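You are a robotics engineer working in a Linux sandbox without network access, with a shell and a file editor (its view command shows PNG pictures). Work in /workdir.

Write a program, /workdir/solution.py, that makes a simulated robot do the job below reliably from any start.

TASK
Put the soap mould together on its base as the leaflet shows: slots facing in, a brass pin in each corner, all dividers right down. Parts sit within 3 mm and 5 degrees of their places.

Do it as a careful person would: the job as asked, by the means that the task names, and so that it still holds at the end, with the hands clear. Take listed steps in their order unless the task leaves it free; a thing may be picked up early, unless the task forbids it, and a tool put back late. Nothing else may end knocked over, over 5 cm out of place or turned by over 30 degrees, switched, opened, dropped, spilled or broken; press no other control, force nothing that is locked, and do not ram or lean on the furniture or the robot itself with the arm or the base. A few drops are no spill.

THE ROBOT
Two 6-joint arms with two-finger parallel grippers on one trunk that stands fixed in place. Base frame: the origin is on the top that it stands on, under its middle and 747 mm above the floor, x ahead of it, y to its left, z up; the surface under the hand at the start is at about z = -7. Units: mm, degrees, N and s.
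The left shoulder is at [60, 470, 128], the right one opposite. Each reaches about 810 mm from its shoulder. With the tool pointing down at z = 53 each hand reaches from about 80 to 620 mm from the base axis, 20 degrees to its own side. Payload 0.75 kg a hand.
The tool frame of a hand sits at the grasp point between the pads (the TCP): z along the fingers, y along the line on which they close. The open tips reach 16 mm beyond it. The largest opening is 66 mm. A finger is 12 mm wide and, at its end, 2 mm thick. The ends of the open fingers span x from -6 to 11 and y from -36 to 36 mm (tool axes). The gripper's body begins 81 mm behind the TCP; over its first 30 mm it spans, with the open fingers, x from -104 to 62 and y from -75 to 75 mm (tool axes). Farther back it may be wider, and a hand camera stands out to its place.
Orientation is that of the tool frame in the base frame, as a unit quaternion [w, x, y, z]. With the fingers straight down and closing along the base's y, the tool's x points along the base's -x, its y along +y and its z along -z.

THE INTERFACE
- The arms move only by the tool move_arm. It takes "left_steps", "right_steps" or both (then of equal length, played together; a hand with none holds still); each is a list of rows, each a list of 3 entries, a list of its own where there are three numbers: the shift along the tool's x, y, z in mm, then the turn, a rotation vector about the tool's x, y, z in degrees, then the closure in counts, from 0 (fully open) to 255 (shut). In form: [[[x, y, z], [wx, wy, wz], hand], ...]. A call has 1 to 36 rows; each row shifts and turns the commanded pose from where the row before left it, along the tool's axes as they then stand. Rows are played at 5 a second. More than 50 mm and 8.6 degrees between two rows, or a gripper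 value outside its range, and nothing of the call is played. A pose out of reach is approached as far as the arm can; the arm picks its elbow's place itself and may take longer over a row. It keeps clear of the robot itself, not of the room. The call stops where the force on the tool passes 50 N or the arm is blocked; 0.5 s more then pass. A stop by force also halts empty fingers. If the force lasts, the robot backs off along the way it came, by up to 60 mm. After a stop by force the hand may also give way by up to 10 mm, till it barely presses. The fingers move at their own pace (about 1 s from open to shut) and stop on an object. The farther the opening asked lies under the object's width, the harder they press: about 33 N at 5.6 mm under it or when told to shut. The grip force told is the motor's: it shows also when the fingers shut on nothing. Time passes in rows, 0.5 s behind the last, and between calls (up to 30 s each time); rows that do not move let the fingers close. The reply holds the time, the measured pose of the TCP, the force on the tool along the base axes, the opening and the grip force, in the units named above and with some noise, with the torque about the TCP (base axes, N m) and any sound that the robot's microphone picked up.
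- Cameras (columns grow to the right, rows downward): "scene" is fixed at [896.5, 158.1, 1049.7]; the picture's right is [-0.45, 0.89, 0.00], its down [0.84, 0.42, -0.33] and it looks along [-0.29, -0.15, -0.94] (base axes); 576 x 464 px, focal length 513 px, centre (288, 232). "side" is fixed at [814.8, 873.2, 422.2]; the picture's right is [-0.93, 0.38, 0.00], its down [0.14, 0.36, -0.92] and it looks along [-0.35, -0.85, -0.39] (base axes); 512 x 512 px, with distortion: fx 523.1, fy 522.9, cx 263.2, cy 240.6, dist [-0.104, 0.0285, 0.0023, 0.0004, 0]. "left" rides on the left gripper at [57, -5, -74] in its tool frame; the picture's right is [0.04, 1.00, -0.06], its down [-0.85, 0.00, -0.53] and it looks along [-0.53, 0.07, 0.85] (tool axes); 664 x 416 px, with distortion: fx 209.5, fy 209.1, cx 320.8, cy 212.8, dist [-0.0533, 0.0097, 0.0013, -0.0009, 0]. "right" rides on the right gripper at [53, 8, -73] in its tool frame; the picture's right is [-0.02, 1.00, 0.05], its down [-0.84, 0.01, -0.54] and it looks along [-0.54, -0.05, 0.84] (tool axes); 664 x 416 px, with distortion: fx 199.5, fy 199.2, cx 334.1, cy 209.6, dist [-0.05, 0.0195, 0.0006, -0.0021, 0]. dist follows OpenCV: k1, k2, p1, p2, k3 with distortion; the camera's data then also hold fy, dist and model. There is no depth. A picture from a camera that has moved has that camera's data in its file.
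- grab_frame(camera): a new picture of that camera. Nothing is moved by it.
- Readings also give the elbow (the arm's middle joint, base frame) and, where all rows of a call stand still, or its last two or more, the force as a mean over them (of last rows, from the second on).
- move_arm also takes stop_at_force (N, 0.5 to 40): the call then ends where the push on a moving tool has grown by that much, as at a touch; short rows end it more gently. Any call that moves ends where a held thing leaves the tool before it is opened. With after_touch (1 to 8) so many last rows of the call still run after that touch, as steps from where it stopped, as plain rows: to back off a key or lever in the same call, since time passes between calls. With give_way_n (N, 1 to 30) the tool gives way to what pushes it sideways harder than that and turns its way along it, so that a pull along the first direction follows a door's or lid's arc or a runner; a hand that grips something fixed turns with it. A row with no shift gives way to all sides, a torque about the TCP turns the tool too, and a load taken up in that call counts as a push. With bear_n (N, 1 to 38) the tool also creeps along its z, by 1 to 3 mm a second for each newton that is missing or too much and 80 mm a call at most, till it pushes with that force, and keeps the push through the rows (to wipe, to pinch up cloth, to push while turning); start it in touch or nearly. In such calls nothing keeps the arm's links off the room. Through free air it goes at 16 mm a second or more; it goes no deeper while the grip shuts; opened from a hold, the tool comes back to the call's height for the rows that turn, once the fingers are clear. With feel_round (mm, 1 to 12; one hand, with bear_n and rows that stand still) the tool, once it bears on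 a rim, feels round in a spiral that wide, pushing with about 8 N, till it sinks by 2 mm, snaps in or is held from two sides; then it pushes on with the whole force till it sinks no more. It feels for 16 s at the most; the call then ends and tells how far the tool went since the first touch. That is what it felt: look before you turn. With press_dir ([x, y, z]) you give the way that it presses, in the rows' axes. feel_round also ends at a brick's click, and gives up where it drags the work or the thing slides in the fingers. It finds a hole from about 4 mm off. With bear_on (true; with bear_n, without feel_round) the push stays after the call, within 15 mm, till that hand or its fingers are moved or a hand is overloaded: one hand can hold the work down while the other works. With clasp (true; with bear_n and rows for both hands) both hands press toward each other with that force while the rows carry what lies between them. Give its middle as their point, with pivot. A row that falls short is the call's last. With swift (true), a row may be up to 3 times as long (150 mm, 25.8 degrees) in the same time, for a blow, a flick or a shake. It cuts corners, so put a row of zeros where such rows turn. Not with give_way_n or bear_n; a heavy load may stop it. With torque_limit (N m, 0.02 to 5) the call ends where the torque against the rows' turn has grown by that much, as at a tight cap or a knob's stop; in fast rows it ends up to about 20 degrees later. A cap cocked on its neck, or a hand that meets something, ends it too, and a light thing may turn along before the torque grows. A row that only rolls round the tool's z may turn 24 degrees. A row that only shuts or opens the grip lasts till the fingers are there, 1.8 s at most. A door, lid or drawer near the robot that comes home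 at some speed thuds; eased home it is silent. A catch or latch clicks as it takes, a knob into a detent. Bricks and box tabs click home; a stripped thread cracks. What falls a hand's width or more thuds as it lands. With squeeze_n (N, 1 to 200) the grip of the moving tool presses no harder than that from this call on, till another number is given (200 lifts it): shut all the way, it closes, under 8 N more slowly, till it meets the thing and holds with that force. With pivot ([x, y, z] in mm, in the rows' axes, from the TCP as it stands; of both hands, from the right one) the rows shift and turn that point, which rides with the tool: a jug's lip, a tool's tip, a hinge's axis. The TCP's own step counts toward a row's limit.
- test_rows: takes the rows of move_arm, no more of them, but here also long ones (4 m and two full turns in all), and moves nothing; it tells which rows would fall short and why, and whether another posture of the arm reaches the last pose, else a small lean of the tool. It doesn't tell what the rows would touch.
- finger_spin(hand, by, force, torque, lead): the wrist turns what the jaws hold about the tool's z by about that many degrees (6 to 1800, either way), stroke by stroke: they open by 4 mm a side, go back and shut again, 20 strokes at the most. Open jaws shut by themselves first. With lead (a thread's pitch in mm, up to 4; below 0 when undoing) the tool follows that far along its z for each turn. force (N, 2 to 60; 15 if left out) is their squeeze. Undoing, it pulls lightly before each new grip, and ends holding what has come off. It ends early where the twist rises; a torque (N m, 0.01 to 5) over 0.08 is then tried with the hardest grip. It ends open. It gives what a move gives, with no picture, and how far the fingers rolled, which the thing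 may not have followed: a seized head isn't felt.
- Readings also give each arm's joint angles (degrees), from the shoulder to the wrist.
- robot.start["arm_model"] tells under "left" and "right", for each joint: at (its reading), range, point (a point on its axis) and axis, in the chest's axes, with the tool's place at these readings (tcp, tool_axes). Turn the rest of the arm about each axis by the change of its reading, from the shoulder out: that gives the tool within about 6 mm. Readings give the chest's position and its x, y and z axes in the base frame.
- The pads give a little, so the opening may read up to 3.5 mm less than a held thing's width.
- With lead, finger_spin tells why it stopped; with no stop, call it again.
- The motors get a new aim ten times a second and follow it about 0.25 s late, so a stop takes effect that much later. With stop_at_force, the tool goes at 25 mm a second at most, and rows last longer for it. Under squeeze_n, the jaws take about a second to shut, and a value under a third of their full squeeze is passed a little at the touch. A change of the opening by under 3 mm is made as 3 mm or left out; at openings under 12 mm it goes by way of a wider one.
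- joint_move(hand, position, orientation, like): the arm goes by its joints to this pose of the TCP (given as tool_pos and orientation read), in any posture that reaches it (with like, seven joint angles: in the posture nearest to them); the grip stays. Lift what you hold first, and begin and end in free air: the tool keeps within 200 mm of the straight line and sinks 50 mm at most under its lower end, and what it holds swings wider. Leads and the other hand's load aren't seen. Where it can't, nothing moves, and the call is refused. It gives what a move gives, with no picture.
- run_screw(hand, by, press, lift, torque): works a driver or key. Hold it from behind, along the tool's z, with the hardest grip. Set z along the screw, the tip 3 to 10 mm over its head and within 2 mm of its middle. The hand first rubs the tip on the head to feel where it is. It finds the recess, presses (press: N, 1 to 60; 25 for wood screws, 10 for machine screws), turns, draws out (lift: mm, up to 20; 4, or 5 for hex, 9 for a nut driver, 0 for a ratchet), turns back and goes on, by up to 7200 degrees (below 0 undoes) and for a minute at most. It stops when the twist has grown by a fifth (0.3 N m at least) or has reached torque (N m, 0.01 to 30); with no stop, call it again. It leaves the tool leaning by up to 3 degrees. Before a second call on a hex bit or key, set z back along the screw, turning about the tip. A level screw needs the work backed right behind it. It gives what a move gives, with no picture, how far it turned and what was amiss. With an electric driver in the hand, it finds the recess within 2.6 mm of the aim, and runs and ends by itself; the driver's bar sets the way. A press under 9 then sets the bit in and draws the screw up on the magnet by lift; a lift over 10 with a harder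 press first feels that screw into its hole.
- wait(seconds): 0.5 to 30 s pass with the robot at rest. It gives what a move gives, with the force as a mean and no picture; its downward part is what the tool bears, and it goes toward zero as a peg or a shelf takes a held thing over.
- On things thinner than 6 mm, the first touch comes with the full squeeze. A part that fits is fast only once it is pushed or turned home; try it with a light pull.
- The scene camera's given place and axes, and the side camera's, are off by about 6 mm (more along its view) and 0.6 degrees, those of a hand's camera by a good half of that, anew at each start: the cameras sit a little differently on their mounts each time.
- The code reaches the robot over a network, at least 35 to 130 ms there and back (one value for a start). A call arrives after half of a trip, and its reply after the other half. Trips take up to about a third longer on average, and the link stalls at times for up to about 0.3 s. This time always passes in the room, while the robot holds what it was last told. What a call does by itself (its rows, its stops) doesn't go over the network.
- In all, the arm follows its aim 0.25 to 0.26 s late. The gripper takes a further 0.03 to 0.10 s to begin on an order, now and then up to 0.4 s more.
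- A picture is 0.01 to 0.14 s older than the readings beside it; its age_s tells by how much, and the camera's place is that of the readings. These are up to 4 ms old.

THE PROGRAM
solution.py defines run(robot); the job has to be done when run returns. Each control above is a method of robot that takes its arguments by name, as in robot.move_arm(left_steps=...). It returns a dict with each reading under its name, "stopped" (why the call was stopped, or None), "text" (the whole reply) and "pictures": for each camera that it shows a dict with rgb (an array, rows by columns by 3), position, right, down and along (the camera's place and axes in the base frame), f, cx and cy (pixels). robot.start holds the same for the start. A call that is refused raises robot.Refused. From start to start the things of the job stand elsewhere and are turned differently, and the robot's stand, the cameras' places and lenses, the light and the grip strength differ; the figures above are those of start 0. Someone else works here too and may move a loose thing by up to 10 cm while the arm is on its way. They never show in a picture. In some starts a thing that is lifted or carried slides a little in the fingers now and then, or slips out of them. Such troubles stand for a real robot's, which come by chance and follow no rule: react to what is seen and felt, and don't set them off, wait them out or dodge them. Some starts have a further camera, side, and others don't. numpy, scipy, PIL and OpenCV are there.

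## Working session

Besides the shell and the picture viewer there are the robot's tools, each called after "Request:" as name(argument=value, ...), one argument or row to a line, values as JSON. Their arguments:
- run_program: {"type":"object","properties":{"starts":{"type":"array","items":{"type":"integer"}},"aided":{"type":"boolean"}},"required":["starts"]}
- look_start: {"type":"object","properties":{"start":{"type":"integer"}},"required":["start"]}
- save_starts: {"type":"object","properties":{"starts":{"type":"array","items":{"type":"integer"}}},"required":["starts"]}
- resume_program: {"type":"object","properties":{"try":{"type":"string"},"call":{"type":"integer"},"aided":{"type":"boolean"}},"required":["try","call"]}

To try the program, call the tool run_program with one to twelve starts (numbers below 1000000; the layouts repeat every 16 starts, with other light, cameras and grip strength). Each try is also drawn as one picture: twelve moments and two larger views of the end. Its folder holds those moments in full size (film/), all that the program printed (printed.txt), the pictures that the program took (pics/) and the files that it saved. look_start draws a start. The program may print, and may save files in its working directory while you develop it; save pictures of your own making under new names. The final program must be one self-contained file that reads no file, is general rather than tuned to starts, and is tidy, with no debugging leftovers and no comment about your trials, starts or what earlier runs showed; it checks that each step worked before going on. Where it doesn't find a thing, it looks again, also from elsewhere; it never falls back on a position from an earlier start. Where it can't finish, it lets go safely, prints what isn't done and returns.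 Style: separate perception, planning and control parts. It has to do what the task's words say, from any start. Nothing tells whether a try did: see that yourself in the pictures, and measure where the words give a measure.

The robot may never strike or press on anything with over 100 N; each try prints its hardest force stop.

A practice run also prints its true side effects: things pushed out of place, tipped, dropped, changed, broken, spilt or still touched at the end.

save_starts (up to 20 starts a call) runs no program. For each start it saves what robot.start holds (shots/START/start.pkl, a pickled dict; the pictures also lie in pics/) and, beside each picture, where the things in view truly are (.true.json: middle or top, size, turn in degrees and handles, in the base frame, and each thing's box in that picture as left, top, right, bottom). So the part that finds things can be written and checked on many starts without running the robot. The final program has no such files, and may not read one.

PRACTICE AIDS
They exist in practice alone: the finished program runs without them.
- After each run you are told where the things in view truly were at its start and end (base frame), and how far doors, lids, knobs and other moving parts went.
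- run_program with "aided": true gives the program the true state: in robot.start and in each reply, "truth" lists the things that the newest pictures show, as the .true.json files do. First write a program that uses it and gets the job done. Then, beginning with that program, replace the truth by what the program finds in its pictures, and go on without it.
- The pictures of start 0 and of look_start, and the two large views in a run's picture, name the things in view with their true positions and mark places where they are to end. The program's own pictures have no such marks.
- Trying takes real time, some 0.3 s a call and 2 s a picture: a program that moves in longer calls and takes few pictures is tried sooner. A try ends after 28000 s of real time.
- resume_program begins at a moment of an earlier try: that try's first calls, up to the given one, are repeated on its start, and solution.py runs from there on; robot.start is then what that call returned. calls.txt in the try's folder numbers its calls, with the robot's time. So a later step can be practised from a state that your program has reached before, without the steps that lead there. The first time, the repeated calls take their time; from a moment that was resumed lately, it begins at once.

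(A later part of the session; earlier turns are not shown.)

```bash
cd /workdir && cat src/i_skills.py
```

```text
class Hands:
    """What the two arms can do together."""

    def __init__(self, world, arms, eyes):
        self.world, self.arms, self.eyes = world, arms, eyes

    def other(self, arm):
        return self.arms[1 - self.arms.index(arm)]

    def terrain(self):
        return surroundings(self.world, *[arm.load for arm in self.arms])

    def route(self, arm, goal, terrain=None):
        other = self.other(arm)
        return route(arm, goal, terrain or self.terrain(), loaded_balls(other, other.joints))

    def go(self, arm, goal, terrain=None):
        arm.travel(self.route(arm, goal, terrain)[0])
        if arm.load is not None:
            arm.check_load()

    def park(self, arm, terrain=None):
        goal = arm.linkage.tool(raised(arm, arm.linkage.joints(parked(arm)), self.world.table + 110))
        if arm.miss(goal) > 40:
            self.go(arm, goal, terrain)

    def neighbours(self, part):
        near = [body for body in self.world.of_kind(*SLABS) if length(body.centre - part.centre) < 150]
        return [body for body in self.world.stands + near if body is not part]

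    def pick(self, arm, part, grasp):
        def look(spread, arrived=False):
            seen = self.eyes.watch([arm], self.neighbours(part), at_rest(part, spread), arrived=arrived)
            part.confirm(seen.subject, 0.3 if arrived else 0.2)

        def over(height):
            tool = part.pose @ grasp.poses
            return move(height * unit(UP - tool[2, 1] * tool[:3, 1])) @ tool

        self.park(self.other(arm))
        arm.opening = opening_for(grasp.widths, 30)
        self.go(arm, shift(z=35) @ over(0))
        look(2.5, True)
        part.failed_picks.append(over(0))
        arm.opening = opening_for(grasp.widths, SLACK[part.kind])
        arm.settle(over(18 if part.kind == PIN else 26))
        look(1)
        arm.settle(over(15 if part.kind == PIN else 24))
        tips = apply(over(0), fingertip_shape(round(arm.opening)).corners)
        grounded = surroundings(self.world, part).headroom(tips, 0) < 2
        arm.slide(over(-1.2 * grounded), 6, False)
        if arm.miss(over(0)) > 1.5 and not grounded:
            arm.slide(over(0), 6, False)
        if arm.miss(over(0)) > 6:
            raise Trouble(f'something is in the way of the {part.kind}')
        arm.take(part, grasp)
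        arm.rise(60)
        arm.check_load()
        part.failed_picks.pop()
        self.eyes.watch([arm], [part], in_grip(arm))

    def hand_over(self, giver, taker, meeting, grasp):
        part = giver.load

        def look(arrived=False):
            giver.check_load()
            part.confirm(self.eyes.watch([giver, taker], [part], in_grip(giver, 1.5), arrived=arrived).subject, 0.15)

        self.park(taker)
        self.go(giver, meeting @ inverse(part.local))
        taker.opening = opening_for(grasp.widths, 22)
        self.go(taker, part.pose @ backed_off(grasp.poses))
        look(True)
        taker.settle(part.pose @ backed_off(grasp.poses, 28), 1.5)
        look()
        taker.settle(part.pose @ grasp.poses, 1.2)
        giver.check_load()
        held = inverse(part.local)
        taker.take(part, grasp)
        part.given_up.append((giver, held))
        giver.let_go(18)
        giver.slide(giver.tool.pose @ inverse(held) @ backed_off(held), 12)
        self.park(giver)
        self.eyes.watch([taker], [part], in_grip(taker))

    def post_watcher(self, worker, seat, bearing=0):
        """Brings the free hand to where it sees the work; gives the hands that can look."""
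        watcher, terrain = self.other(worker), self.terrain()
        watcher.opening = FULL_OPENING
        for tool in lookouts(watcher, worker, seat, terrain, bearing)[:12]:
            corners, room = self.route(watcher, tool, terrain)
            if room > 20:
                watcher.travel(corners)
                return [worker, watcher]
        return [worker]

    def watch_mould(self, arms, seat, subject, arrived=False):
        mould = [body for body in self.world.mould if body is not subject.node]
        others = [in_place(guide) for guide in seat.guides] + [on_table(self.world.base, 0.6, 0.2)]
        seen = self.eyes.watch(arms, mould, subject, others, arrived)
        self.world.base.confirm(seen.anchors, 0.4 if arrived else 0.3)
        subject.node.confirm(seen.subject, 0.15)
        if seat.kind == SHORT_WALL or (seat.kind == PIN and arrived):
            for guide in seat.guides:
                guide.occupant.confirm(standing(seen.outlines, guide.occupant), 0.31)

    def insert(self, arm, seat):
        """Takes a held part right down into its seat while the other hand watches, and lets go."""
        part, onlookers = arm.load, []
        insertion = Insertion(arm, seat, partial(self.watch_mould, onlookers, seat))
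        self.park(self.other(arm))
        self.go(arm, insertion.arrival)
        if seat.kind == PIN and arm.tries:
            self.watch_mould(self.post_watcher(arm, seat, 90), seat, in_grip(arm, WRENCHED), True)
        onlookers += self.post_watcher(arm, seat)
        insertion.run()
        arm.let_go()
        arm.rise(40)
        self.watch_mould(onlookers, seat, in_seat(part))
        if seat.occupant is part:
            part.ride_on(self.world.base)
        self.park(self.other(arm))

    def push_down(self, arm, seat, touch):
        """Presses a seated part home with the shut fingers."""
        part = seat.occupant
        self.park(self.other(arm))
        arm.opening = 0
        self.go(arm, shift(z=25) @ part.pose @ touch)
        self.watch_mould([arm], seat, in_seat(part), True)
        arm.settle(shift(z=7) @ part.pose @ touch)
        arm.slide(shift(z=-3 - seat.misfit(part).above) @ part.pose @ touch, 2.5, False)
        arm.press(np.outer([4, 8, 12, 15, 15, 15, 8, 2], -UP))
        part.pose = shift(z=min(0, (arm.tool.pose - part.pose @ touch)[2, 3])) @ part.pose
        arm.rise(40)

    def put_down(self, arm, pose):
        part = arm.load
        self.go(arm, shift(z=30) @ pose @ inverse(part.local))
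        self.eyes.watch([arm], self.world.stands, in_grip(arm), arrived=True)
        arm.settle(shift(z=6) @ pose @ inverse(part.local))
        arm.slide(shift(z=-2) @ pose @ inverse(part.local), 2, False)
        arm.relax()
        arm.let_go(14)
        part.pose = shift(z=pose[2, 3] - part.pose[2, 3]) @ part.pose
        arm.rise(45)
        part.confirm(self.eyes.watch([arm], self.world.stands, on_table(part, 1.5, 1, 0.5)).subject, 0.35)

    def pull_board(self, arm, hook, distance):
        """Hooks the open fingers behind the pin board's block and draws the board in."""
        board, riders = self.world.pin_board, self.world.on_board
        self.park(self.other(arm))
        arm.opening = HOOK_OPENING
        self.go(arm, shift(z=35) @ board.pose @ hook)
        board.confirm(self.eyes.watch([arm], self.world.stands, on_table(board, 2, 1), arrived=True).subject, 0.25)
        before = board.pose
        board.moves += 1
        arm.settle(shift(z=22) @ before @ hook)
        for drawn in (0, distance, distance - 12):
            arm.slide(before @ shift(-drawn) @ hook, 3, False)
        arm.rise(50)
        board.pose = before @ shift(8 - distance)
        self.eyes.watch([arm], self.world.stands, on_table(board, 6, 3))
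        for part in riders:
            part.pose = board.pose @ inverse(before) @ part.pose

    def drag_base(self, arm, grasp, poses):
        base = self.world.base
        steps = inverse(base.pose) @ poses

        def look(shift_spread, turn_spread):
            seen = self.eyes.watch([arm], self.world.stands, on_table(base, shift_spread, turn_spread))
            base.confirm(seen.subject, 0.27)

        self.park(self.other(arm))
        arm.opening = 22 * self.world.scale
        self.go(arm, shift(z=30) @ base.pose @ grasp)
        look(3, 1)
        arm.settle(shift(z=11) @ base.pose @ grasp)
        arm.slide(shift(z=-2) @ base.pose @ grasp, 4, False)
        arm.grip(0)
        if arm.holds(10 * self.world.scale):
            held = inverse(base.pose) @ arm.tool.pose
            arm.haul(base.pose @ steps @ held)
            base.pose = base.pose @ steps[-1]
            base.pose = move((arm.tool.pose - base.pose @ held)[:3, 3] * (1, 1, 0)) @ base.pose
        arm.let_go(10)
        arm.rise(70)
        look(7, 4)
```

```bash
cd /workdir && cat src/g_planning.py
```

```text
# ======================================================================================================
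# Planning: reach, obstacles, routes and viewpoints
# ======================================================================================================

ARM_RADIUS = 35
JOINT_RANGE = np.array([(-150, 150), (-90, 64), (33, 165), (-165, 165), (13, 120), (-168, 168)])


def strain(joints):
    """Zero for an easy posture, rising toward the joints' limits and infinite beyond them."""
    room = np.minimum(joints - JOINT_RANGE[:, 0], JOINT_RANGE[:, 1] - joints)
    return np.where((room < 0).any(-1), np.inf, (np.clip(1 - room / 12, 0, 1) ** 2).sum(-1))


def reach(arm, tools, lift, terrain):
    """The strain of working at these tool poses and of rising straight from them, with the arm clear of things."""
    low, high = arm.linkage.joints(tools), arm.linkage.joints(shift(z=lift) @ tools)
    costs = np.where(np.abs(high - low).max(-1) < 50, (strain(low) + strain(high)) / 2, np.inf)
    room = terrain.headroom(underside(arm, low[np.isfinite(costs)]), ARM_RADIUS)
    costs[np.isfinite(costs)] += np.where(room < 0, np.inf, np.clip(1 - room / 20, 0, 1))
    return costs


@cache
def hand_points(width):
    """Points on a hand: dense ones on the fingers, sparse ones on the rest."""
    fingers = whole_fingers(width)
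    fine, coarse = skin(fingers, 3.0), skin(fingers, 7.0)
    return np.vstack([fine[fine[:, 2] > -14], coarse[coarse[:, 2] <= -14]]), skin(palm_solids(), 16.0)


def underside(arm, joints):
    """Points under the upper arm and the forearm."""
    places = np.stack([f[..., :3, 3] for f in arm.linkage.frames(joints)[1:4]], -2)
    return np.concatenate(np.linspace(places[..., :2, :], places[..., 1:, :], 12)[3:], -2) - ARM_RADIUS * UP


def slices(corners, count):
    """A solid cut across into so many."""
    return [np.vstack(pair) for pair in itertools.pairwise(np.linspace(*np.split(corners, 2), count + 1))]


class Terrain:
    """How high the obstacles reach over each square millimetre of the table."""

    CORNER, SIZE = np.array([-50, -800]), np.array([950, 1600])
    TRUNK = Node('trunk', np.eye(4), Shape([box((-60, 40), (-200, 200), (0, 900), BLACK)]))

    def __init__(self, table, bodies):
        self.table = table
        self.maps = {0: np.full(self.SIZE[::-1], table, np.float32)}
        solids = [piece for body in (self.TRUNK, *bodies) for corners in body.shape.solids
                  for piece in slices(apply(body.pose, corners), 6 if body.kind == PIN else 1)]
        for corners in sorted(solids, key=lambda c: c[:, 2].max()):
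            outline = cv2.convexHull(((corners[:, :2] - self.CORNER) * 16).astype(np.int32))
            cv2.fillConvexPoly(self.maps[0], outline, float(max(corners[:, 2].max(), table)), shift=4)

    def headroom(self, points, margin):
        """The least height of each set of points over the obstacles within a margin of them."""
        if margin not in self.maps:
            disc = cv2.getStructuringElement(cv2.MORPH_ELLIPSE, (2 * margin + 1, 2 * margin + 1))
            self.maps[margin] = cv2.dilate(self.maps[0], disc)
        cells = np.clip(points[..., :2] - self.CORNER + 0.5, 0, self.SIZE - 1).astype(int)
        return (points[..., 2] - self.maps[margin][cells[..., 1], cells[..., 0]]).min(-1)

    def crowding(self, tools, width, opening):
        """Zero where a hand has room to come down and shut, more where it is tight, infinite where not."""
        fingers, palm = (apply(tools, points) for points in hand_points(round(opening)))
        shut = apply(tools, fingertip_shape(round(width + 2)).corners)
        touching = np.maximum(-self.headroom(fingers, 0), 0)
        blocked = (touching > 3.5) | (self.headroom(shut, 0) < -0.7) | (self.headroom(palm, 7) < 4)
        tight = (touching / 4 + sum(0.4 * (self.headroom(fingers, margin) < -2) for margin in (1, 2, 4))
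                 + 0.5 * (self.headroom(palm, 15) < 12))
        return np.where(blocked, np.inf, tight)


def surroundings(world, *ignored):
    return Terrain(world.table, [body for body in world.bodies if body not in ignored])


def swept_points(arm, joints):
    """Points on the arm, its hand and what it holds."""
    points = [p[::3] for p in hand_points(FULL_OPENING)] + [hand_points(0)[0][::9]]
    if arm.load is not None:
        points.append(apply(arm.load.local, arm.load.shape.edge_points[0][::8]))
    line = underside(arm, joints)
    sides = ARM_RADIUS * np.array([(0, 0, 0), (1, 0, 0), (-1, 0, 0), (0, 1, 0), (0, -1, 0)])
    return np.concatenate([apply(arm.linkage.tool(joints), np.vstack(points)), *(line + side for side in sides)], -2)


def raised(arm, joints, level):
    """The posture with hand and load above a level, drawn in as far as the arm's length requires."""
    tool = shift(z=max(0, level - swept_points(arm, joints)[:, 2].min())) @ arm.linkage.tool(joints)
    wrist = arm.linkage.wrist(tool)
    excess = max(0, length(wrist[:2]) - np.sqrt(max(595 ** 2 - wrist[2] ** 2, 0)))
    found = arm.linkage.joints(shift(*(-excess * unit(wrist[:2]))) @ tool)
    return np.clip(joints + np.clip(wrap(found - joints), -50, 50), *JOINT_RANGE.T)


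def balls(arm, joints):
    """Centres and radii of balls that cover an arm and its hand."""
    frames = arm.linkage.frames(joints)
    forearm = np.moveaxis(np.linspace(frames[2][..., :3, 3], frames[3][..., :3, 3], 7), 0, -2)
    return np.concatenate([apply(frames[5], HAND_BALLS[:, :3]), forearm], -2), np.r_[HAND_BALLS[:, 3], [42] * 7]


def loaded_balls(arm, joints):
    """Balls that also cover what the hand holds."""
    centres, radii = balls(arm, joints)
    if arm.load is None:
        return centres, radii
    load = apply(arm.linkage.tool(joints) @ arm.load.local, arm.load.shape.edge_points[0][::12])
    return np.concatenate([centres, load], -2), np.r_[radii, [4] * load.shape[-2]]


def gap(first, second):
    """The least distance between two sets of balls."""
    (a, r), (b, s) = first, second
    return (length(a[..., :, None, :] - b[..., None, :, :]) - r[:, None] - s).min((-1, -2))


def route(arm, goal, terrain, other):
    """Postures that lead to a tool pose, over all obstacles and past the other arm's balls; and the room left."""
    start, end = arm.joints, arm.linkage.joints(goal)
    best, most = None, -np.inf
    for level in (0, 120, 160, 200, 250, 310):
        a, b = (raised(arm, joints, terrain.table + level) for joints in (start, end))
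        across = np.linspace(a, b, 40)
        whole = np.vstack([np.linspace(start, a, 6), across, np.linspace(b, end, 6)])
        room = min(terrain.headroom(swept_points(arm, across), 15).min(),
                   gap(loaded_balls(arm, whole), other).min() + 5)
        if room > most + 3:
            best, most = [a, b, end], room
        if room > min(25, 5 + np.abs(end - start).max()):
            break
    return best, most


def parked(arm):
    return move(arm.linkage.shoulder) @ turn('z', 35 * arm.outward) @ shift(260, 0, 70) @ POINTING_DOWN


def overlooks(arm):
    """Poses high over the table, for looking before anything on it is known."""
    swings = turn('z', np.array([-15, -55]) * arm.outward)
    return move(arm.linkage.shoulder) @ swings @ shift(300, 0, 215) @ POINTING_DOWN


def viewpoints(arm, target, terrain, distances, slants, dip=22):
    """Tool poses, well clear of everything, whose camera sees a target above the fingertips."""
    distance, slant, bearing, roll = combinations(distances, slants, np.arange(0, 360, 20), np.arange(0, 360, 30))
    cameras = (move(target) @ turn('z', bearing) @ turn('y', slant) @ shift(z=distance) @ turn('z', roll)
               @ POINTING_DOWN @ turn('x', -dip))
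    tools = cameras @ inverse(arm.mount)
    joints = arm.linkage.joints(tools)
    sight = np.moveaxis(np.linspace(target, cameras[:, :3, 3], 16), 0, 1)
    easy = (strain(joints) < 0.6) & (terrain.headroom(sight[:, 7:], 15) > -15)
    tools, joints = tools[easy], joints[easy]
    return tools[terrain.headroom(swept_points(arm, joints), 25) > 22]


def varied(arm, tools, traits, count):
    """So many of these poses, as unlike in their traits as can be, in a short tour."""
    chosen = [int(length(traits - np.median(traits, 0)).argmin())] if len(tools) else []
    while len(chosen) < min(count, len(tools)):
        chosen.append(int(length(traits[:, None] - traits[chosen]).min(1).argmax()))
    return sorted(tools[chosen], key=lambda tool: arm.linkage.joints(tool)[5] * np.sign(1e-3 - arm.joints[5]))


def calibration_poses(arm, target, terrain, count):
    """Views of a target in postures that differ in every joint."""
    for distance, slants in ((235, (0, 15, 30, 42)), (320, (15, 30, 42, 52))):
        tools = viewpoints(arm, target, terrain, [distance], slants)
        if len(tools) > 6 * count:
            break
    return varied(arm, tools, arm.linkage.joints(tools) * (2, 2, 1.5, 1, 1.5, 0.5), count)


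def search_poses(arm, target, terrain, count):
    """Views of a target from several sides, as steep as the arm's reach allows."""
    for distance, slants in ((220, (0, 12, 24)), (240, (12, 24, 36)), (300, (24, 36, 48)), (400, (36, 48, 58))):
        tools = viewpoints(arm, target, terrain, [distance], slants)
        if len(tools) > 12 * count:
            break
    return varied(arm, tools, np.hstack([(tools @ arm.mount)[:, :3, 3], 20 * tools[:, :3, 1]]), count)


def lookouts(watcher, worker, seat, terrain, bearing):
    """Poses, the best first, for watching a hand fill a seat, at a bearing from the line on which it closes."""
    part = worker.load
    over = seat.pose @ shift(z=ENTRY[part.kind])
    target = apply(over, (0, 0, 12))
    tools = viewpoints(watcher, target, terrain, (150, 190, 240, 300, 380), (30, 42, 54, 66), 14)
    joints, eyes = watcher.linkage.joints(tools), (tools @ watcher.mount)[:, :3, 3]
    working = [loaded_balls(worker, worker.linkage.joints(pose @ inverse(part.local)))
               for pose in (over, seat.pose, over @ shift(z=35))]
    room = np.min([gap(balls(watcher, joints), other) for other in working], 0)
    centres, radii = (a[:len(HAND_BALLS) + 7] for a in working[0])
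    sight = apply(over, seat.ends * (1, 1, 0)) - eyes[:, None]
    offsets = centres - eyes[:, None, None]
    along = np.minimum(np.sum(offsets * unit(sight)[:, :, None], -1), length(sight)[..., None])
    hidden = (length(offsets - along[..., None] * unit(sight)[:, :, None]) < radii + 8).any(-1).mean(-1)
    askew = angle_between((eyes - target)[:, :2], worker.tool.pose[:2, 1]) - bearing
    costs = (length(eyes - target) / 110 + 1.6 * np.sin(np.radians(askew)) ** 2 + 3 * hidden + strain(joints)
             + ((angle_between(eyes - target, UP) - 55) / 30) ** 2 + np.abs(joints[:, 5] - watcher.joints[5]) / 400)
    return [tools[k] for k in np.argsort(costs) if room[k] > 35]
```

```bash
cd /workdir && cat src/g_planning2.py
```

```text
# ======================================================================================================
# Planning: which hand takes which part how, and where it changes hands
# ======================================================================================================

HANDOVER_COST, DETOUR_COST = 1.6, 2.5
BACK_OFF, HOOK_OPENING = 60.0, 60.0
SLACK = dict.fromkeys(SLABS, 14.0) | {PIN: 8.0}


def pinch(x, z, lean, flip, shallow=0.0):
    """The tool's pose in a part's frame, with the pads on its two faces at x and z."""
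    return shift(x, 0, z) @ turn('y', lean) @ turn('z', flip) @ POINTING_DOWN @ move(-PAD - shallow * UP)


def symmetries(kind):
    return turn('z', np.arange(0, 360, 10) if kind == PIN else [0, 180] if kind in DIVIDERS else [0])


def opening_for(width, slack):
    return np.minimum(width + slack, FULL_OPENING)


def resemblance(poses, pose):
    return np.exp(-length((poses - pose)[..., :3, :] / (0.5, 0.5, 0.5, 10)).sum(-1) / 2)


def backed_off(grasps, distance=BACK_OFF):
    """Grasp poses drawn back from the part, along the fingers and somewhat more across the part."""
    return move(-distance * unit(grasps[..., :3, 2] * (0.5, 1, 1))) @ grasps


@dataclass
class Grasps:
    """Ways to hold a part: tool poses in its frame, widths, costs, and extra costs for seating it so."""

    poses: np.ndarray
    widths: np.ndarray
    costs: np.ndarray
    seating: np.ndarray

    def __getitem__(self, index):
        return Grasps(self.poses[index], self.widths[index], self.costs[index], self.seating[index])

    def clash(self, other):
        """For each pair of grasps, the cost of two hands having them at once."""
        mine, theirs = (apply(g.poses, HAND_BALLS[:, :3]).astype(np.float32) for g in (self, other))
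        room = np.array([gap((hand, HAND_BALLS[:, 3]), (theirs, HAND_BALLS[:, 3])) for hand in mine])
        return np.where(room < 14, np.inf, np.clip(1 - room / 40, 0, 1))


def grasp_families(kind, scale):
    """Groups of grasps: poses, the width, the cost and the cost of seating."""
    def sweep(low, high, step=10):
        leans = np.arange(low, high + 1, step)
        return combinations(np.unique(np.r_[leans, -leans]), (0, 180))

    if kind == PIN:
        lean, flip = sweep(0, 120)
        blind = np.interp(lean * np.where(flip, -1, 1), (-80, -70, 10, 20, 50, 60), (2.5, 0, 0, 0.4, 0.4, 0))
        for shallow in (0, 3):
            yield (pinch(0, HEAD_MIDDLE * scale, lean, flip, shallow), 2 * HEAD_RADIUS * scale, 0.2 * shallow,
                   (lean / 70) ** 2 + blind)
            for z in (14, 28, 42):
                yield pinch(0, z * scale, *sweep(60, 165, 15), shallow + 0.5), 5.6 * scale, 0.2 + 0.1 * shallow, np.inf
        endwise = pinch(0, HEAD_MIDDLE * scale, 90, np.array([90, 270]), 7.1 + 2.8 * scale)
        yield endwise, (PIN_TOP - PIN_NECK) * scale, 1.5, np.inf
        return
    _, half, top = np.multiply(SLABS[kind], scale)
    spots = {LONG_WALL: [(0, 31, 0), (45, 31, 0.6)], SHORT_WALL: [(13, 31, 0), (42, 31, 0.5)],
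             LONG_DIVIDER: [(0, 29, 0), (45, 29, 0.4), (88, 29, 1.3)],
             CROSS_DIVIDER: [(0, 48, 0), (38, 31, 0.6)]}[kind]
    lean, flip = sweep(0, 60)
    for x, z, cost in sorted({(k * x * scale, z * scale, cost) for x, z, cost in spots for k in (1, -1)}):
        yield pinch(x, z, lean, flip), 2 * half, cost, (lean / 70) ** 2
        for roll in (90, -90):
            edgewise = pinch(x, 0, *sweep(0, 66, 22), shallow=max(0, 7 - half))
            yield shift(z=top / 2) @ turn('x', roll) @ edgewise, top, 1 + cost, np.inf


def all_grasps(kind, world):
    """The grasps in which the hand touches the part with its pads alone."""
    rows = [(poses, *(np.broadcast_to(value, len(poses)) for value in rest))
            for poses, *rest in grasp_families(kind, world.scale)]
    grasps = Grasps(*(np.concatenate(column) for column in zip(*rows)))
    room = np.array([[world.shapes[kind].distance(apply(pose, points)).min() for points in hand_points(round(w + 5))]
                     for pose, w in zip(grasps.poses, grasps.widths)])
    return grasps[(room > (1, 8)).all(1)]


def approach_costs(arm, tools, widths, slack, terrain, lift):
    """The cost of coming straight down to each of these tool poses, with the fingers so much wider."""
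    costs = reach(arm, tools, lift, terrain) + np.where(tools[..., 2, 2] < -0.25, 0, np.inf)
    for width in np.unique(widths):
        chosen = np.isfinite(costs) & (widths == width)
        crowding = partial(terrain.crowding, width=width, opening=opening_for(width, slack))
        costs[chosen] += in_batches(crowding, tools[chosen], 200)
    return costs


class Transfers:
    """The ways in which one kind of part can get from where it lies into its seats."""

    def __init__(self, kind, world, arms):
        self.kind, self.world, self.arms = kind, world, arms
        self.grasps, self.turns = all_grasps(kind, world), symmetries(kind)
        self.lift, self.overshoot = ENTRY[kind] * world.scale + 14, shift(z=-6 * (kind in DIVIDERS))
        x, z, yaw, pitch, roll = combinations((390, 450), (170, 220), np.arange(0, 360, 20),
                                              (-70, -35, 0, 35, 70), (-90, -45, 0, 45, 90))
        self.meetings = (shift(x, 0, world.table + z) @ turn('z', yaw) @ turn('y', pitch) @ turn('x', roll)
                         @ move(-world.shapes[kind].centre))
        self.meeting_costs = z / 1000 + (kind != PIN) * ((pitch / 100) ** 2 + (roll / 150) ** 2)
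        self.skyline = Terrain(world.table + 95, world.of_kind(LEAFLET))
        self.offers = [self.offer_costs(arm, self.grasps) for arm in arms]
        chances = np.exp(-10 * self.offers[0]).T @ np.exp(-10 * self.offers[1])
        with np.errstate(divide='ignore'):
            passing = HANDOVER_COST + self.grasps.clash(self.grasps) - np.minimum(np.log(chances) / 10, 0)
        self.passing = [passing, passing.T]

    def offer_costs(self, arm, grasps):
        """For each meeting place and grasp, the cost of a hand being there and backing off."""
        def at(meetings):
            near, far = (arm.linkage.joints(meetings[:, None] @ g) for g in (grasps.poses, backed_off(grasps.poses)))
            costs = strain(near) + strain(far) + np.where(np.abs(near - far).max(-1) < 30, 0, np.inf)
            easy = np.isfinite(costs)
            centres, radii = balls(arm, near[easy])
            costs[easy] += np.where(self.skyline.headroom(centres - np.outer(radii, UP), 45) > 10, 0, np.inf)
            return costs

        return in_batches(at, self.meetings, 100) + self.meeting_costs[:, None] / 2

    def pick_costs(self, arm, part, terrain):
        """For each of the part's symmetries and each grasp, the cost of picking it up."""
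        tools = part.pose @ self.turns[:, None] @ self.grasps.poses
        slant = angle_between(tools[..., :3, 2], -UP)
        askew = np.abs(90 - angle_between(tools[..., :3, 1], UP))
        costs = approach_costs(arm, tools, self.grasps.widths, SLACK[self.kind], terrain, 35)
        return costs + self.grasps.costs + (slant / 80) ** 2 + (askew / 35) ** 2

    def seat_costs(self, arm, grasps, seats, terrain):
        """For each seat, symmetry and grasp, the cost of putting the part in."""
        places = np.array([seat.pose for seat in seats])
        tools = self.overshoot @ places[:, None, None] @ self.turns[:, None] @ grasps.poses
        able = np.isfinite(grasps.seating)
        costs = np.full(tools.shape[:3], np.inf)
        costs[..., able] = approach_costs(arm, tools[:, :, able], grasps.widths[able], 8, terrain, self.lift)
        return 1.5 * costs + grasps.seating

    def to_go(self, final):
        """For each hand and grasp, the least cost up to the end, by way of up to three handovers."""
        costs = final
        for _ in range(3):
            costs = [np.minimum(final[k], (self.passing[k] + self.grasps.costs + costs[1 - k]).min(1)) for k in (0, 1)]
        return costs

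    def to_hold(self, part, terrain):
        """For each hand and grasp, the least cost of coming to hold a part so."""
        picked = costs = [self.pick_costs(arm, part, terrain).min(0) for arm in self.arms]
        for _ in range(2):
            costs = [np.minimum(picked[k], (self.passing[k] + costs[1 - k]).min(1) + self.grasps.costs) for k in (0, 1)]
        return costs

    def remaining(self, seats, given_up=()):
        """The costs up to the end and the obstacles. A grasp that barely does, or was given up before, costs more."""
        terrain, final = surroundings(self.world, *self.world.loose(self.kind), *[seat.occupant for seat in seats]), []
        for arm in self.arms:
            costs = np.sort(self.seat_costs(arm, self.grasps, seats, terrain), 1)
            doubt = sum(2 * resemblance(self.grasps.poses, pose) for holder, pose in given_up if holder is arm)
            final.append(np.minimum(costs[:, 2 if self.kind == PIN else 0], costs[:, 0] + 3).min(0) + doubt)
        return self.to_go(final), terrain

    def laying_costs(self):
        """For each grasp, the cost of leaving the part on the table."""
        if self.kind != PIN:
            return np.minimum(self.grasps.seating, 3)
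        slant = np.abs(angle_between(self.grasps.poses[:, :3, 2], UP) - 90)
        return np.where(slant < 45, (slant / 45) ** 2, np.inf)

    def best_pick(self, parts, seats, obstacles=None):
        """The cheapest way to pick up one of these parts for one of these seats, or for putting it down again."""
        onward = self.remaining(seats)[0] if seats else [self.laying_costs()] * 2
        options = []
        for part in parts:
            terrain = Terrain(self.world.table, [body for body in obstacles or self.world.bodies if body is not part])
            for arm, rest in zip(self.arms, onward):
                costs = self.pick_costs(arm, part, terrain) + rest
                for failed in part.failed_picks:
                    costs += 1.5 * resemblance(part.pose @ self.turns[:, None] @ self.grasps.poses, failed)
                k, g = np.unravel_index(costs.argmin(), costs.shape)
                options.append(Pick(costs[k, g], arm, part, self.turns[k], self.grasps[g]))
        return min(options, key=lambda option: option.cost)

    def next_move(self, arm, seats):
        """What to do with the part in a hand: seat it, or pass it to the other hand."""
        other = 1 - self.arms.index(arm)
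        held = replace(arm.grasp, poses=inverse(arm.load.local))[None]
        onward, terrain = self.remaining(seats, arm.load.given_up)
        direct = np.min([self.seat_costs(arm, replace(held, poses=shift(z=short) @ held.poses), seats, terrain)[..., 0]
                         + short / 3 for short in (0, 2.5)], 0)
        passing = (self.offer_costs(arm, held) + self.offers[other] + held.clash(self.grasps)
                   + HANDOVER_COST + self.grasps.costs + onward[other])
        for index in np.argsort(passing, axis=None)[:60]:
            m, g = np.unravel_index(index, passing.shape)
            if passing[m, g] >= direct.min():
                break
            taker, grasp = self.arms[other], self.grasps[g]
            giving = arm.linkage.joints(self.meetings[m] @ held.poses[0])
            taking = taker.linkage.joints(self.meetings[m] @ grasp.poses)
            waiting = self.meetings[m] @ backed_off(grasp.poses)
            if (gap(balls(arm, giving), balls(taker, taking)) > 13
                    and route(taker, waiting, terrain, loaded_balls(arm, giving))[1] > 15):
                return Handover(arm, taker, self.meetings[m], grasp)
        s, k = np.unravel_index(direct.argmin(), direct.shape)
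        return Seating(arm, seats[s], self.turns[k]) if np.isfinite(direct[s, k]) else None


Pick = namedtuple('Pick', 'cost arm part turn grasp')
Handover = namedtuple('Handover', 'giver taker meeting grasp')
Seating = namedtuple('Seating', 'arm seat turn')


def next_pick(world, transfers, kind):
    """The pick that does most for a kind of part: of one for its seat or a better place, or of what is in its way."""
    parts, seats = world.loose(kind), world.free_seats(kind)
    for choice, limit in ((list(filter(world.precarious, parts)), 3 * DETOUR_COST), (parts, DETOUR_COST)):
        if choice and (plan := transfers[kind].best_pick(choice, seats)).cost < limit:
            return plan
    options = [(plan.cost, plan)]
    for part in [part for part in parts if part.moves < 2]:
        plan = transfers[kind].best_pick([part], [])
        options.append((plan.cost + DETOUR_COST + HANDOVER_COST + 3 * (kind != PIN), plan))
    clearing = [transfers[slab.kind].best_pick([slab], []) for slab in world.loose(*SLABS) if slab.kind != kind]
    clearing = {plan.part: plan for plan in clearing if np.isfinite(plan.cost) and plan.part.moves < 2}
    unhindered = transfers[kind].best_pick(parts, seats, [body for body in world.bodies if body not in clearing])
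    hand = apply(unhindered.part.pose @ unhindered.turn @ unhindered.grasp.poses, HAND_BALLS[:, :3])
    for slab, plan in clearing.items():
        room = np.min(slab.shape.distance(apply(inverse(slab.pose), hand)) - HAND_BALLS[:, 3])
        if room < 25:
            options.append((unhindered.cost + DETOUR_COST + 1 + plan.cost / 10 + room / 20, plan))
    return min(options, key=lambda option: option[0])[1]


def board_pull(world, arms):
    """An arm, its tool's pose behind the block and a distance, for drawing the pin board a little closer; or None."""
    board, scale = world.pin_board, world.scale
    x, lean, flip = combinations(np.arange(12, 36, 3), np.arange(0, -50, -10), (0, 180))
    hooks, terrain = pinch(108 * scale + x, 17 * scale, lean, flip), surroundings(world)
    costs = [approach_costs(arm, board.pose @ hooks, 0 * x + HOOK_OPENING, 0, terrain, 35) + x / 15 for arm in arms]
    a, k = np.unravel_index(np.argmin(costs), np.shape(costs))
    outline = board.shape.edge_points[0]
    places = apply(board.pose @ shift(-np.arange(5, 45)), outline[(outline[:, 2] < -5) & (outline[:, 0] < -110)])
    others = surroundings(world, board, *world.on_board, *world.of_kind(PIN))
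    distance = 4 + np.cumprod(others.headroom(places, 1) > -2).sum()
    return (arms[a], hooks[k], distance) if np.isfinite(costs[a][k]) and distance > 18 and not board.moves else None


def walled_in(world, base_pose):
    """The obstacles that will be there once the walls stand on the base in this pose."""
    return world.of_kind(WALL_BOARD, PIN_BOARD, LEAFLET) + [Node(BASE, base_pose, world.base.shape)] + [
        Node(seat.kind, base_pose @ seat.local, world.shapes[seat.kind]) for seat in world.seats if seat.kind in WALLS]


def early_pick(world, transfer, base_pose):
    """The pick of a pin that the walls would put out of reach, if there is one."""
    for pin in [pin for pin in world.loose(PIN) if not pin.moves and not leaning(pin, 1)]:
        now, later = (transfer.best_pick([pin], [], bodies) for bodies in (world.bodies, walled_in(world, base_pose)))
        if now.cost + DETOUR_COST < later.cost:
            return now
    return None


def pushing_place(seat, arms):
    """An arm, the seat and the tool's pose on the part, for pressing it down near its higher end; or None."""
    part, world = seat.occupant, seat.world
    half, _, top = SLABS.get(seat.kind, (0, 0, PIN_TOP))
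    higher = np.sign(part.pose[2, 0]) * min(half, 45)
    lean, bearing, roll = combinations((0, 12, 24, 36, 48), np.arange(0, 360, 20), (90, 270))
    touches = (shift(higher * world.scale, 0, top * world.scale) @ turn('z', bearing) @ turn('y', lean)
               @ turn('z', roll - bearing) @ POINTING_DOWN @ shift(-PAD[0], 0, -FINGERTIP))
    terrain = surroundings(world, part)
    costs = [approach_costs(arm, part.pose @ touches, 0 * lean, 0, terrain, 35) + lean / 30 for arm in arms]
    a, k = np.unravel_index(np.argmin(costs), np.shape(costs))
    return (arms[a], seat, touches[k]) if np.isfinite(costs[a][k]) else None


def resting_poses(kind, scale):
    """How a part can be left on a level face at the origin, the best way first."""
    if kind == PIN:
        return [shift(-PIN_TOP / 2 * scale, 0, 2.4 * scale) @ turn('y', 83) @ turn('z', np.arange(0, 360, 30))]
    upright, flat = postures(kind, scale)
    return [upright.poses, flat.poses[0] @ turn('z', [0, 180])]


def free_spot(arm, world, transfer):
    """A clear place on the table, between the things and the robot, for leaving the held part on; or None."""
    part = arm.load
    obstacles = [body for body in world.of_kind(*SEATS) if body is not part] + walled_in(world, world.base.pose)
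    terrain = Terrain(world.table, obstacles)
    x, y, yaw = combinations(np.arange(220, 700, 20), np.arange(-650, 650, 20), np.arange(0, 360, 30))
    spots = shift(x, y, world.table) @ turn('z', yaw)
    feet = apply(spots, np.outer(np.linspace(-0.5, 0.5, 9), (np.max(part.shape.high - part.shape.low), 0, 0)) + UP)
    outside = world.outside(feet).max(1)
    from_robot = np.min([length(feet - foot).min(1) for foot in (*SHOULDERS, np.zeros(3))], 0)
    costs = outside.clip(0) / 60 + sum(0.4 * (terrain.headroom(feet, margin) < 0) for margin in (45, 60))
    for pin in world.loose(PIN):
        costs += np.clip(2 - length(feet - pin.centre).min(1) / 60, 0, 2)
    clear = (outside < 70) & (from_robot > 170) & (terrain.headroom(feet, 32) > 0)
    for rests in resting_poses(part.kind, world.scale):
        poses = (spots[clear, None] @ rests).reshape(-1, 4, 4)
        tools, widths = poses @ inverse(part.local), np.full(len(poses), arm.grasp.widths)
        total = np.repeat(costs[clear], len(rests)) + approach_costs(arm, tools, widths, 14, terrain, 50)
        total += np.abs(tools[:, 2, 1]) + 2 * (terrain.headroom(apply(tools, HAND_BALLS[7:, :3]), 60) < 0)
        if np.isfinite(total).any():
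            good = distinct(np.repeat(spots[clear], len(rests), 0), total.min() + 1 - total, 8, 30)
            choices = [Body(part.kind, pose, part.shape) for pose in poses[good]]
            return transfer.best_pick(choices, world.free_seats(part.kind), obstacles).part.pose
    return None


# ======================================================================================================
# Planning: drawing the base into reach
# ======================================================================================================


class BaseMover:
    """Finds the pose, close to the base's own, in which the seats are easiest to reach, and drags toward it."""

    MOST_TURN, GYRATION, OUT_OF_REACH = 22.0, 120.0, 25.0

    def __init__(self, world, arms, transfers, home):
        self.world, self.arms, self.home = world, arms, home
        self.terrain = surroundings(world, *world.mould, *[arm.load for arm in arms])
        edges = world.base.shape.edge_points[0]
        self.footprint = edges[edges[:, 2] < -25][::3]
        self.options, built = [], world.mould
        for transfer in transfers:
            seats = world.free_seats(transfer.kind)
            self.options += [self.seat_options(transfer, seat, holding, Terrain(world.table, built))
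                             for holding in [self.holding_costs(transfer)] for seat in seats]
            built += [Node(seat.kind, seat.pose, world.shapes[seat.kind]) for seat in seats]
        for self.most_shift in (40.0, 75.0, 120.0):
            self.target = self.best_pose()
            if self.seat_costs(self.target[None]).max(initial=0) < self.OUT_OF_REACH:
                break

    def holding_costs(self, transfer):
        parts = self.world.loose(transfer.kind)
        costs = [transfer.to_hold(part, surroundings(self.world, *parts)) for part in parts]
        return np.min(costs + [np.full((2, len(transfer.grasps.poses)), 6)], 0)

    @staticmethod
    def seat_options(transfer, seat, holding, terrain):
        """The tool poses, in the base's frame, that fill a seat, their costs for each arm, and the lift."""
        able = np.isfinite(transfer.grasps.seating)
        grasps, turns = transfer.grasps[able], transfer.turns[::3 if seat.kind == PIN else 1]
        tools = seat.local @ turns[:, None] @ grasps.poses
        width = grasps.widths[0]
        crowding = terrain.crowding(transfer.overshoot @ seat.world.base.pose @ tools, width, width + 8)
        costs = 1.5 * crowding + grasps.seating + holding[:, None, able]
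        return tools[np.isfinite(crowding)], costs[:, np.isfinite(crowding)], transfer.lift

    def seat_costs(self, poses):
        """For each free seat and each pose of the base, the cost of filling the seat."""
        return np.reshape([[(1.5 * reach(arm, poses[:, None] @ tools, lift, self.terrain) + cost).min(
            1, initial=self.OUT_OF_REACH) for arm, cost in zip(self.arms, costs)]
            for tools, costs, lift in self.options], (-1, 2, len(poses))).min(1)

    def costs(self, poses):
        return in_batches(lambda batch: self.seat_costs(batch).sum(0), poses, 40)

    def distance(self, poses, pose):
        turned = np.radians(wrap(heading(poses) - heading(pose)))
        return np.hypot(length((poses - pose)[..., :2, 3]), self.GYRATION * turned)

    def excess(self, poses):
        """How much of the allowed shift or turn is used up."""
        return np.maximum(length((poses - self.home)[..., :2, 3]) / self.most_shift,
                          np.abs(wrap(heading(poses) - heading(self.home))) / self.MOST_TURN)

    def clear(self, poses, margin):
        return in_batches(lambda batch: self.terrain.headroom(apply(batch, self.footprint), margin) > 0, poses, 200)

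    def best_pose(self):
        steps = np.linspace(-0.97, 0.97, 9)
        x, y, yaw = combinations(steps * self.most_shift, steps * self.most_shift, steps * self.MOST_TURN)
        poses = shift(x, y) @ self.home @ turn('z', yaw)
        poses = poses[(self.excess(poses) <= 1) & (x <= 10) & (self.clear(poses, 8) | (self.excess(poses) < 0.01))]
        nearness = np.exp(-(self.distance(poses[:, None], poses) / 11) ** 2)
        return poses[(nearness @ self.costs(poses) / nearness.sum(1) + self.distance(poses, self.home) / 60).argmin()]

    def good_enough(self):
        now, best = self.costs(np.array([self.world.base.pose, self.target]))
        return self.excess(self.world.base.pose) < 1.13 and now < best + 2.5

    def drags(self, grasps, pulls):
        """The poses that the base runs through when a point of it is pulled along a straight line."""
        poses = [np.broadcast_to(self.world.base.pose, grasps.shape)]
        for _ in range(5):
            lever = np.cross(UP, (poses[-1] @ grasps - poses[-1])[:, :3, 3])
            swing = np.sum(lever * pulls / 5, 1) / (self.GYRATION ** 2 + length(lever) ** 2)
            poses.append(move(pulls / 5 - lever * swing[:, None]) @ poses[-1] @ turn('z', np.degrees(swing)))
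        return np.stack(poses[1:], 1)

    def next_drag(self):
        """The arm, its grasp on the rim and the base's poses for the drag that comes closest to the target."""
        base, scale = self.world.base.pose, self.world.scale
        side, along, lean, flip = combinations(range(4), np.linspace(-1, 1, 9), (-35, -20, 0, 20, 35), (0, 180))
        grasps = (turn('z', 90 * side) @ shift(0, np.where(side % 2, 135.5, 88.5) * scale)
                  @ pinch(along * np.where(side % 2, 66, 115) * scale, 7 + np.abs(lean) / 25, lean, flip))
        best, least = None, self.distance(base, self.target) - 2
        terrain = surroundings(self.world, self.world.base, *[arm.load for arm in self.arms])
        for arm in [arm for arm in self.arms if not arm.load]:
            costs = 8 * approach_costs(arm, base @ grasps, np.full(len(grasps), 11), 11, terrain, 30)
            g, x, y = combinations(np.flatnonzero(np.isfinite(costs)), *[np.arange(-15, 16, 7.5)] * 2)
            paths = self.drags(grasps[g], (self.target @ grasps[g] - base @ grasps[g])[:, :3, 3] * (1, 1, 0)
                               + np.c_[x, y, 0 * x])
            ends = paths[:, -1]
            costs = (costs[g] + np.abs(lean[g]) / 12 + 8 * reach(arm, ends @ grasps[g], 30, self.terrain)
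                     + self.distance(ends, self.target) + 60 * np.maximum(self.excess(ends) - 1, 0)
                     + 3 * np.sum(~self.clear(paths, 2), 1))
            if costs.min(initial=np.inf) < least:
                least, best = costs.min(), (arm, grasps[g[costs.argmin()]], paths[costs.argmin()])
        return best
```

```bash
cd /workdir && cat src/f_world.py src/f_world2.py
```

```text
# ======================================================================================================
# Perception: what is where
# ======================================================================================================


class Trouble(Exception):
    """Something is not as it was expected to be."""


class Body(Node):
    """A thing on the table, with what has happened to it so far."""

    def __init__(self, kind, pose, shape):
        super().__init__(kind, pose, shape)
        self.failed_picks, self.given_up, self.alarms, self.moves = [], [], 0, 0

    def confirm(self, evidence, needed):
        """Raises the alarm where the thing is hardly seen. Each alarm that proves false lowers the bar."""
        if evidence < needed * 0.6 ** self.alarms:
            self.alarms += 1
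            raise Trouble(f'the {self.kind} is not seen where it should be')


Misfit = namedtuple('Misfit', 'beside above turned')
TOLERANCE = Misfit(3.0, 3.0, 5.0)
USUAL_TABLE = -6.0


class Seat:
    """The place of one part on the base."""

    def __init__(self, world, kind, place):
        self.world, self.kind, self.place = world, kind, place
        self.tries = self.repairs = 0

    @property
    def local(self):
        return move(np.multiply(self.place[:3], self.world.scale)) @ turn('z', self.place[3])

    @property
    def pose(self):
        return self.world.base.pose @ self.local

    @property
    def ends(self):
        """Two points at the far ends of the part, in its frame."""
        half = SLABS[self.kind][0] if self.kind in SLABS else 0
        return np.array([(-half, 0, 20), (half, 0, 20 if half else PIN_TOP)]) * self.world.scale

    def relative(self, body):
        """A part's pose in the seat's frame, leaving out the turns that make no difference."""
        pose = inverse(self.pose) @ body.pose
        period = 360 if self.kind in WALLS else 180 if self.kind in DIVIDERS else 0.01
        return pose @ turn('z', wrap(heading(pose), period) - heading(pose))

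    def misfit(self, body):
        """How far a part's worse end is beside and above its place, and how far the part is turned."""
        pose = self.relative(body)
        offsets = apply(pose, self.ends) - self.ends
        return Misfit(length(offsets[:, :2]).max(), offsets[:, 2].max(), length(to_twist(pose)[3:]))

    @property
    def occupant(self):
        """The part that has entered this seat, whether it is right down or not."""
        for body in self.world.of_kind(self.kind):
            beside, above, turned = self.misfit(body)
            if body.parent in (None, self.world.base) and beside < 6 and above < ENTRY[self.kind] - 3 and turned < 10:
                return body
        return None

    @property
    def faulty(self):
        """Whether the part in this seat is not right in its place."""
        return self.occupant is not None and np.greater(self.misfit(self.occupant), TOLERANCE).any()

    @property
    def guides(self):
        return [seat for seat in self.world.seats if seat.kind == GUIDE[self.kind] and seat.occupant]

    def mating_pose(self):
        """The seat's pose, shifted along with the parts that guide into it."""
        guides = self.guides
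        if not guides:
            return self.pose
        ends = self.ends * (1, 1, 0) + ENTRY[self.kind] * self.world.scale * UP
        moved = []
        for end in apply(self.pose, ends):
            guide = min(guides, key=lambda seat: length(seat.pose[:3, 3] - end))
            moved.append(apply(inverse(self.pose) @ guide.occupant.pose @ inverse(guide.pose), end))
        x, y, _ = moved[1] - moved[0]
        return self.pose @ shift(*np.mean(moved, 0)[:2]) @ turn('z', np.degrees(np.arctan2(y, x)))


class World:
    """All that is known about the things on the table."""

    def __init__(self):
        self.table, self.scale, self.shapes = USUAL_TABLE, 1.0, make_shapes(1.0)
        self.bodies = []
        self.seats = [Seat(self, kind, place) for kind, places in SEATS.items() for place in places]

    def add(self, kind, pose):
        self.bodies.append(Body(kind, pose, self.shapes[kind]))
        return self.bodies[-1]

    def of_kind(self, *kinds):
        return [body for body in self.bodies if body.kind in kinds]

    @property
    def base(self):
        return self.of_kind(BASE)[0]

    @property
    def stands(self):
        return self.of_kind(BASE, WALL_BOARD, PIN_BOARD)

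    @property
    def pin_board(self):
        return self.of_kind(PIN_BOARD)[0]

    @property
    def on_board(self):
        """The parts that rest on the pin board."""
        board = self.pin_board
        return [part for part in self.loose(*SEATS)
                if (np.abs(apply(inverse(board.pose), part.centre)) < board.shape.high)[:2].all()]

    @property
    def pin_stock(self):
        return apply(self.pin_board.pose, (70, 0, 0))

    @property
    def pin_holes(self):
        return self.pin_board.pose @ move(PIN_STOCK * self.scale)

    @property
    def mould(self):
        return [self.base] + [part for seat in self.seats if (part := seat.occupant)]

    def outside(self, points):
        """How far points are beyond the stretch of the table that the robot, the base and the boards stand on."""
        known = np.vstack([apply(body.pose, body.shape.corners) for body in self.stands] + [SHOULDERS])
        planes = ConvexHull(known[:, :2]).equations
        return (points[..., :2] @ planes[:, :2].T + planes[:, 2]).max(-1)

    def precarious(self, part):
        """Whether a part is a pin that stands up outside the board's holes, where a jolt may topple it."""
        holes = self.pin_holes[:, :3, 3]
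        return part.kind == PIN and part.pose[2, 2] > 0.7 and length(holes - part.pose[:3, 3]).min() > 6

    def free_seats(self, kind):
        return [seat for seat in self.seats if seat.kind == kind and not seat.occupant]

    def missing(self, kind):
        return (len(SEATS[kind]) if kind in SEATS else 1) - len(self.of_kind(kind))

    def loose(self, *kinds):
        mould = self.mould
        return [body for body in self.of_kind(*kinds) if body not in mould]

    def resize(self, scale):
        self.scale, self.shapes = scale, make_shapes(scale)
        for body in self.bodies:
            body.shape = self.shapes[body.kind]

ARM_SPREAD = np.array([1.8, 1.8, 1.8, 0.4, 0.4, 0.4])
GRIP_SPREAD = np.array([1.5, 0.4, 1.5, 1.0, 2.5, 0.7])
WRENCHED = np.array([1.0, 1.5, 1.0, 6.0, 0.5, 8.0])
PLAY = np.array([0.6, 0.4, 0.15, 0.7, 0.08, 0.2])
SLIP_SPREAD = np.array([4.0, 0.4, 4.0, 1.0, 5.0, 0.7])
SLIPS = np.outer([0, 10, -10, 20, -20, 32, -32, 45, -45, 60, -60, 78, -78], [0, 0, 0, 0, 1, 0])
SHOVES = np.array([(x, y, 0, 0, 0, 0) for x in range(-80, 81, 40) for y in range(-80, 81, 40)])


def on_table(body, shift_spread, turn_spread, tilt_spread=0.01):
    """The freedom of a thing that rests on something level."""
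    rise_spread = 0.01 + 0.4 * tilt_spread
    return Freedom(body, (shift_spread, shift_spread, rise_spread, tilt_spread, tilt_spread, turn_spread),
                   move(body.centre))


def at_rest(part, spread):
    return leaning(part, spread) or on_table(part, spread, spread * (2 if part.kind == PIN else 0.7), spread / 2)


def in_grip(arm, factor=1.0):
    return Freedom(arm.load, GRIP_SPREAD * factor, arm.tool.pose @ move(PAD))


def in_place(seat):
    """The play that a part has about its seat."""
    part = seat.occupant
    freedom = Freedom(part, PLAY, part.pose)
    twist = to_twist(seat.relative(part))
    freedom.restart(part.local @ inverse(seat.relative(part)))
    freedom.set(twist.clip(-2 * PLAY, 2 * PLAY))
    return freedom


def in_seat(part):
    """The freedom of a part deep in its seat. Of a pin or divider mainly the top shows, but it is kept upright."""
    if part.kind in WALLS:
        return Freedom(part, (1, 0.7, 1.5, 1, 1.5, 0.7))
    top, axis = move(apply(part.pose, 0.9 * part.shape.high * UP)), part.pose[:3, 2 if part.kind == PIN else 1]
    part.pose = top @ align(axis, UP if part.kind == PIN else unit(axis * (1, 1, 0))) @ inverse(top) @ part.pose
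    spread = (1, 1, 1.5, 0.1, 0.1, 0.1) if part.kind == PIN else (1, 0.7, 1.5, 0.15, 1.5, 0.7)
    return Freedom(part, spread, top @ frame(part.pose[:3, :3]))


Sighting = namedtuple('Sighting', 'subject anchors outlines')


class Eyes:
    """Takes pictures and brings the world's model into line with them."""

    def __init__(self, robot, world, arms):
        self.robot, self.world, self.arms = robot, world, arms
        self.overhead = Node('camera', camera_pose(robot.start['pictures']['scene']))

    def forget(self):
        """Drops all that has been made out so far."""
        self.world.table, self.world.bodies = USUAL_TABLE, []
        self.overhead.pose = camera_pose(self.robot.start['pictures']['scene'])
        for arm in self.arms:
            arm.calibrate(np.zeros(6), arm.given_mount)

    def picture(self, camera):
        return self.robot.grab_frame(camera=camera)['pictures'][camera]

    def scene(self):
        return View(self.picture('scene'), self.overhead)

    def of(self, arm):
        return HandView(self.picture(arm.side), arm)

    def outlines(self, views, wanted):
        return [Outline(view, self.world.bodies + [arm.tool for arm in self.arms if arm is not view.arm], wanted, 3)
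                for view in views]

    def watch(self, arms, anchors, subject, others=(), arrived=False):
        """Places the hands by the anchors and fits the freedoms; gives the evidence for subject and anchors."""
        def fit():
            for widths in ((2.5, 1.8), (1.2, 0.9, 0.7)):
                drawn = self.outlines(views, anchors + [body])
                refine(drawn, [subject, *roots, *others], widths)
            return drawn

        body, views = subject.node, [self.of(arm) for arm in arms]
        roots = [Freedom(arm.root, ARM_SPREAD * (1 if arrived else 0.4), arm.tool.pose) for arm in arms]
        if arrived:
            for outline, root in zip(self.outlines(views, anchors), roots):
                search([outline], root, 16)
                refine([outline], [root], (2, 1.5))
        search(self.outlines(views, [body]), subject, 20)
        outlines = fit()
        may_slip = body.parent in [arm.tool for arm in self.arms] and (body.kind != PIN or len(arms) > 1)
        if may_slip and evidence(outlines, body) < 0.42:
            slip = Freedom(body, SLIP_SPREAD, body.parent.pose @ move(PAD))
            relocate(lambda: self.outlines(views, [body]), slip, SLIPS)
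            subject.restart(body.local)
            outlines = fit()
        anchored = [o.support()[np.isin(o.owner, [o.bodies.index(body) for body in anchors])] for o in outlines]
        return Sighting(evidence(outlines, body), np.concatenate(anchored + [[0]]).mean(), outlines)

    def register(self, view):
        """Places one picture's camera by the known things in it."""
        camera = Freedom(view.camera, ARM_SPREAD)
        refine([Outline(view, self.world.bodies, self.world.stands + self.world.of_kind(*SLABS))], [camera],
               (3, 2, 1.5, 1))

    def find_leaflet(self, view):
        merit, pose = leaflet_pose(Scan(view, [arm.tool for arm in self.arms if arm is not view.arm]), self.world.table)
        if merit > 0.6:
            self.world.bodies = [body for body in self.world.bodies if body.kind != LEAFLET]
            self.world.add(LEAFLET, pose)

    def find_stands(self, view):
        """Looks for the leaflet, the base and the boards in one picture; tells whether all are known now."""
        world = self.world
        if not world.of_kind(LEAFLET):
            self.find_leaflet(view)
        if not world.of_kind(BASE):
            world.resize(rough_scale([view], world.table))
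        for kind in filter(world.missing, (BASE, PIN_BOARD, WALL_BOARD)):
            find_stand(kind, view, world)
        return all(map(world.of_kind, THICKNESS))

    def clarity(self, scene):
        """How well a picture bears out the base and each of the boards."""
        return np.array([evidence(self.outlines([scene], [stand]), stand) for stand in self.world.stands])

    def follow_stands(self, scene):
        """Finds the base and the boards anew; gives those that have been moved."""
        moved = []
        for stand in self.world.stands:
            before, group = stand.centre, [body for body in self.world.bodies if body.follows(stand)]
            draw = partial(self.outlines, [scene], group)
            if evidence(draw(), stand) < 0.7:
                relocate(draw, on_table(stand, 18, 5), SHOVES)
            if length(stand.centre - before) > 5:
                stand.alarms = 0
                moved.append(stand)
        return moved

    def inspect(self, views, part, freedom=None):
        """Fits a part to new pictures and gives the evidence for it, which is full if none is near enough to tell."""
        rest = [body for body in self.world.bodies if body is not part]
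        close = [view for view in best_views(views, rest, part, 5) if length(view.eye - part.centre) < 450]
        return examine(views, rest, part, freedom) if close else 1.0

    def review(self, views):
        """Checks the known parts against new pictures, forgets those that are gone and looks for what is missing."""
        seated = self.world.mould[1:]
        unfastened = seated if all(part.kind in WALLS for part in seated) else []
        for part in self.world.of_kind(*SEATS):
            if part.parent is None:
                gone = self.inspect(views, part) < 0.3
            else:
                gone = part in unfastened and self.inspect(views, part, in_seat(part)) < 0.26
            if gone:
                self.world.bodies.remove(part)
        self.find_missing(views)
        for part in self.world.mould[1:]:
            part.ride_on(self.world.base)

    def find_missing(self, views):
        for thorough, kinds in itertools.product((False, True), (WALLS, DIVIDERS)):
            find(kinds, views, self.world, thorough)
        find([PIN], views, self.world)
```

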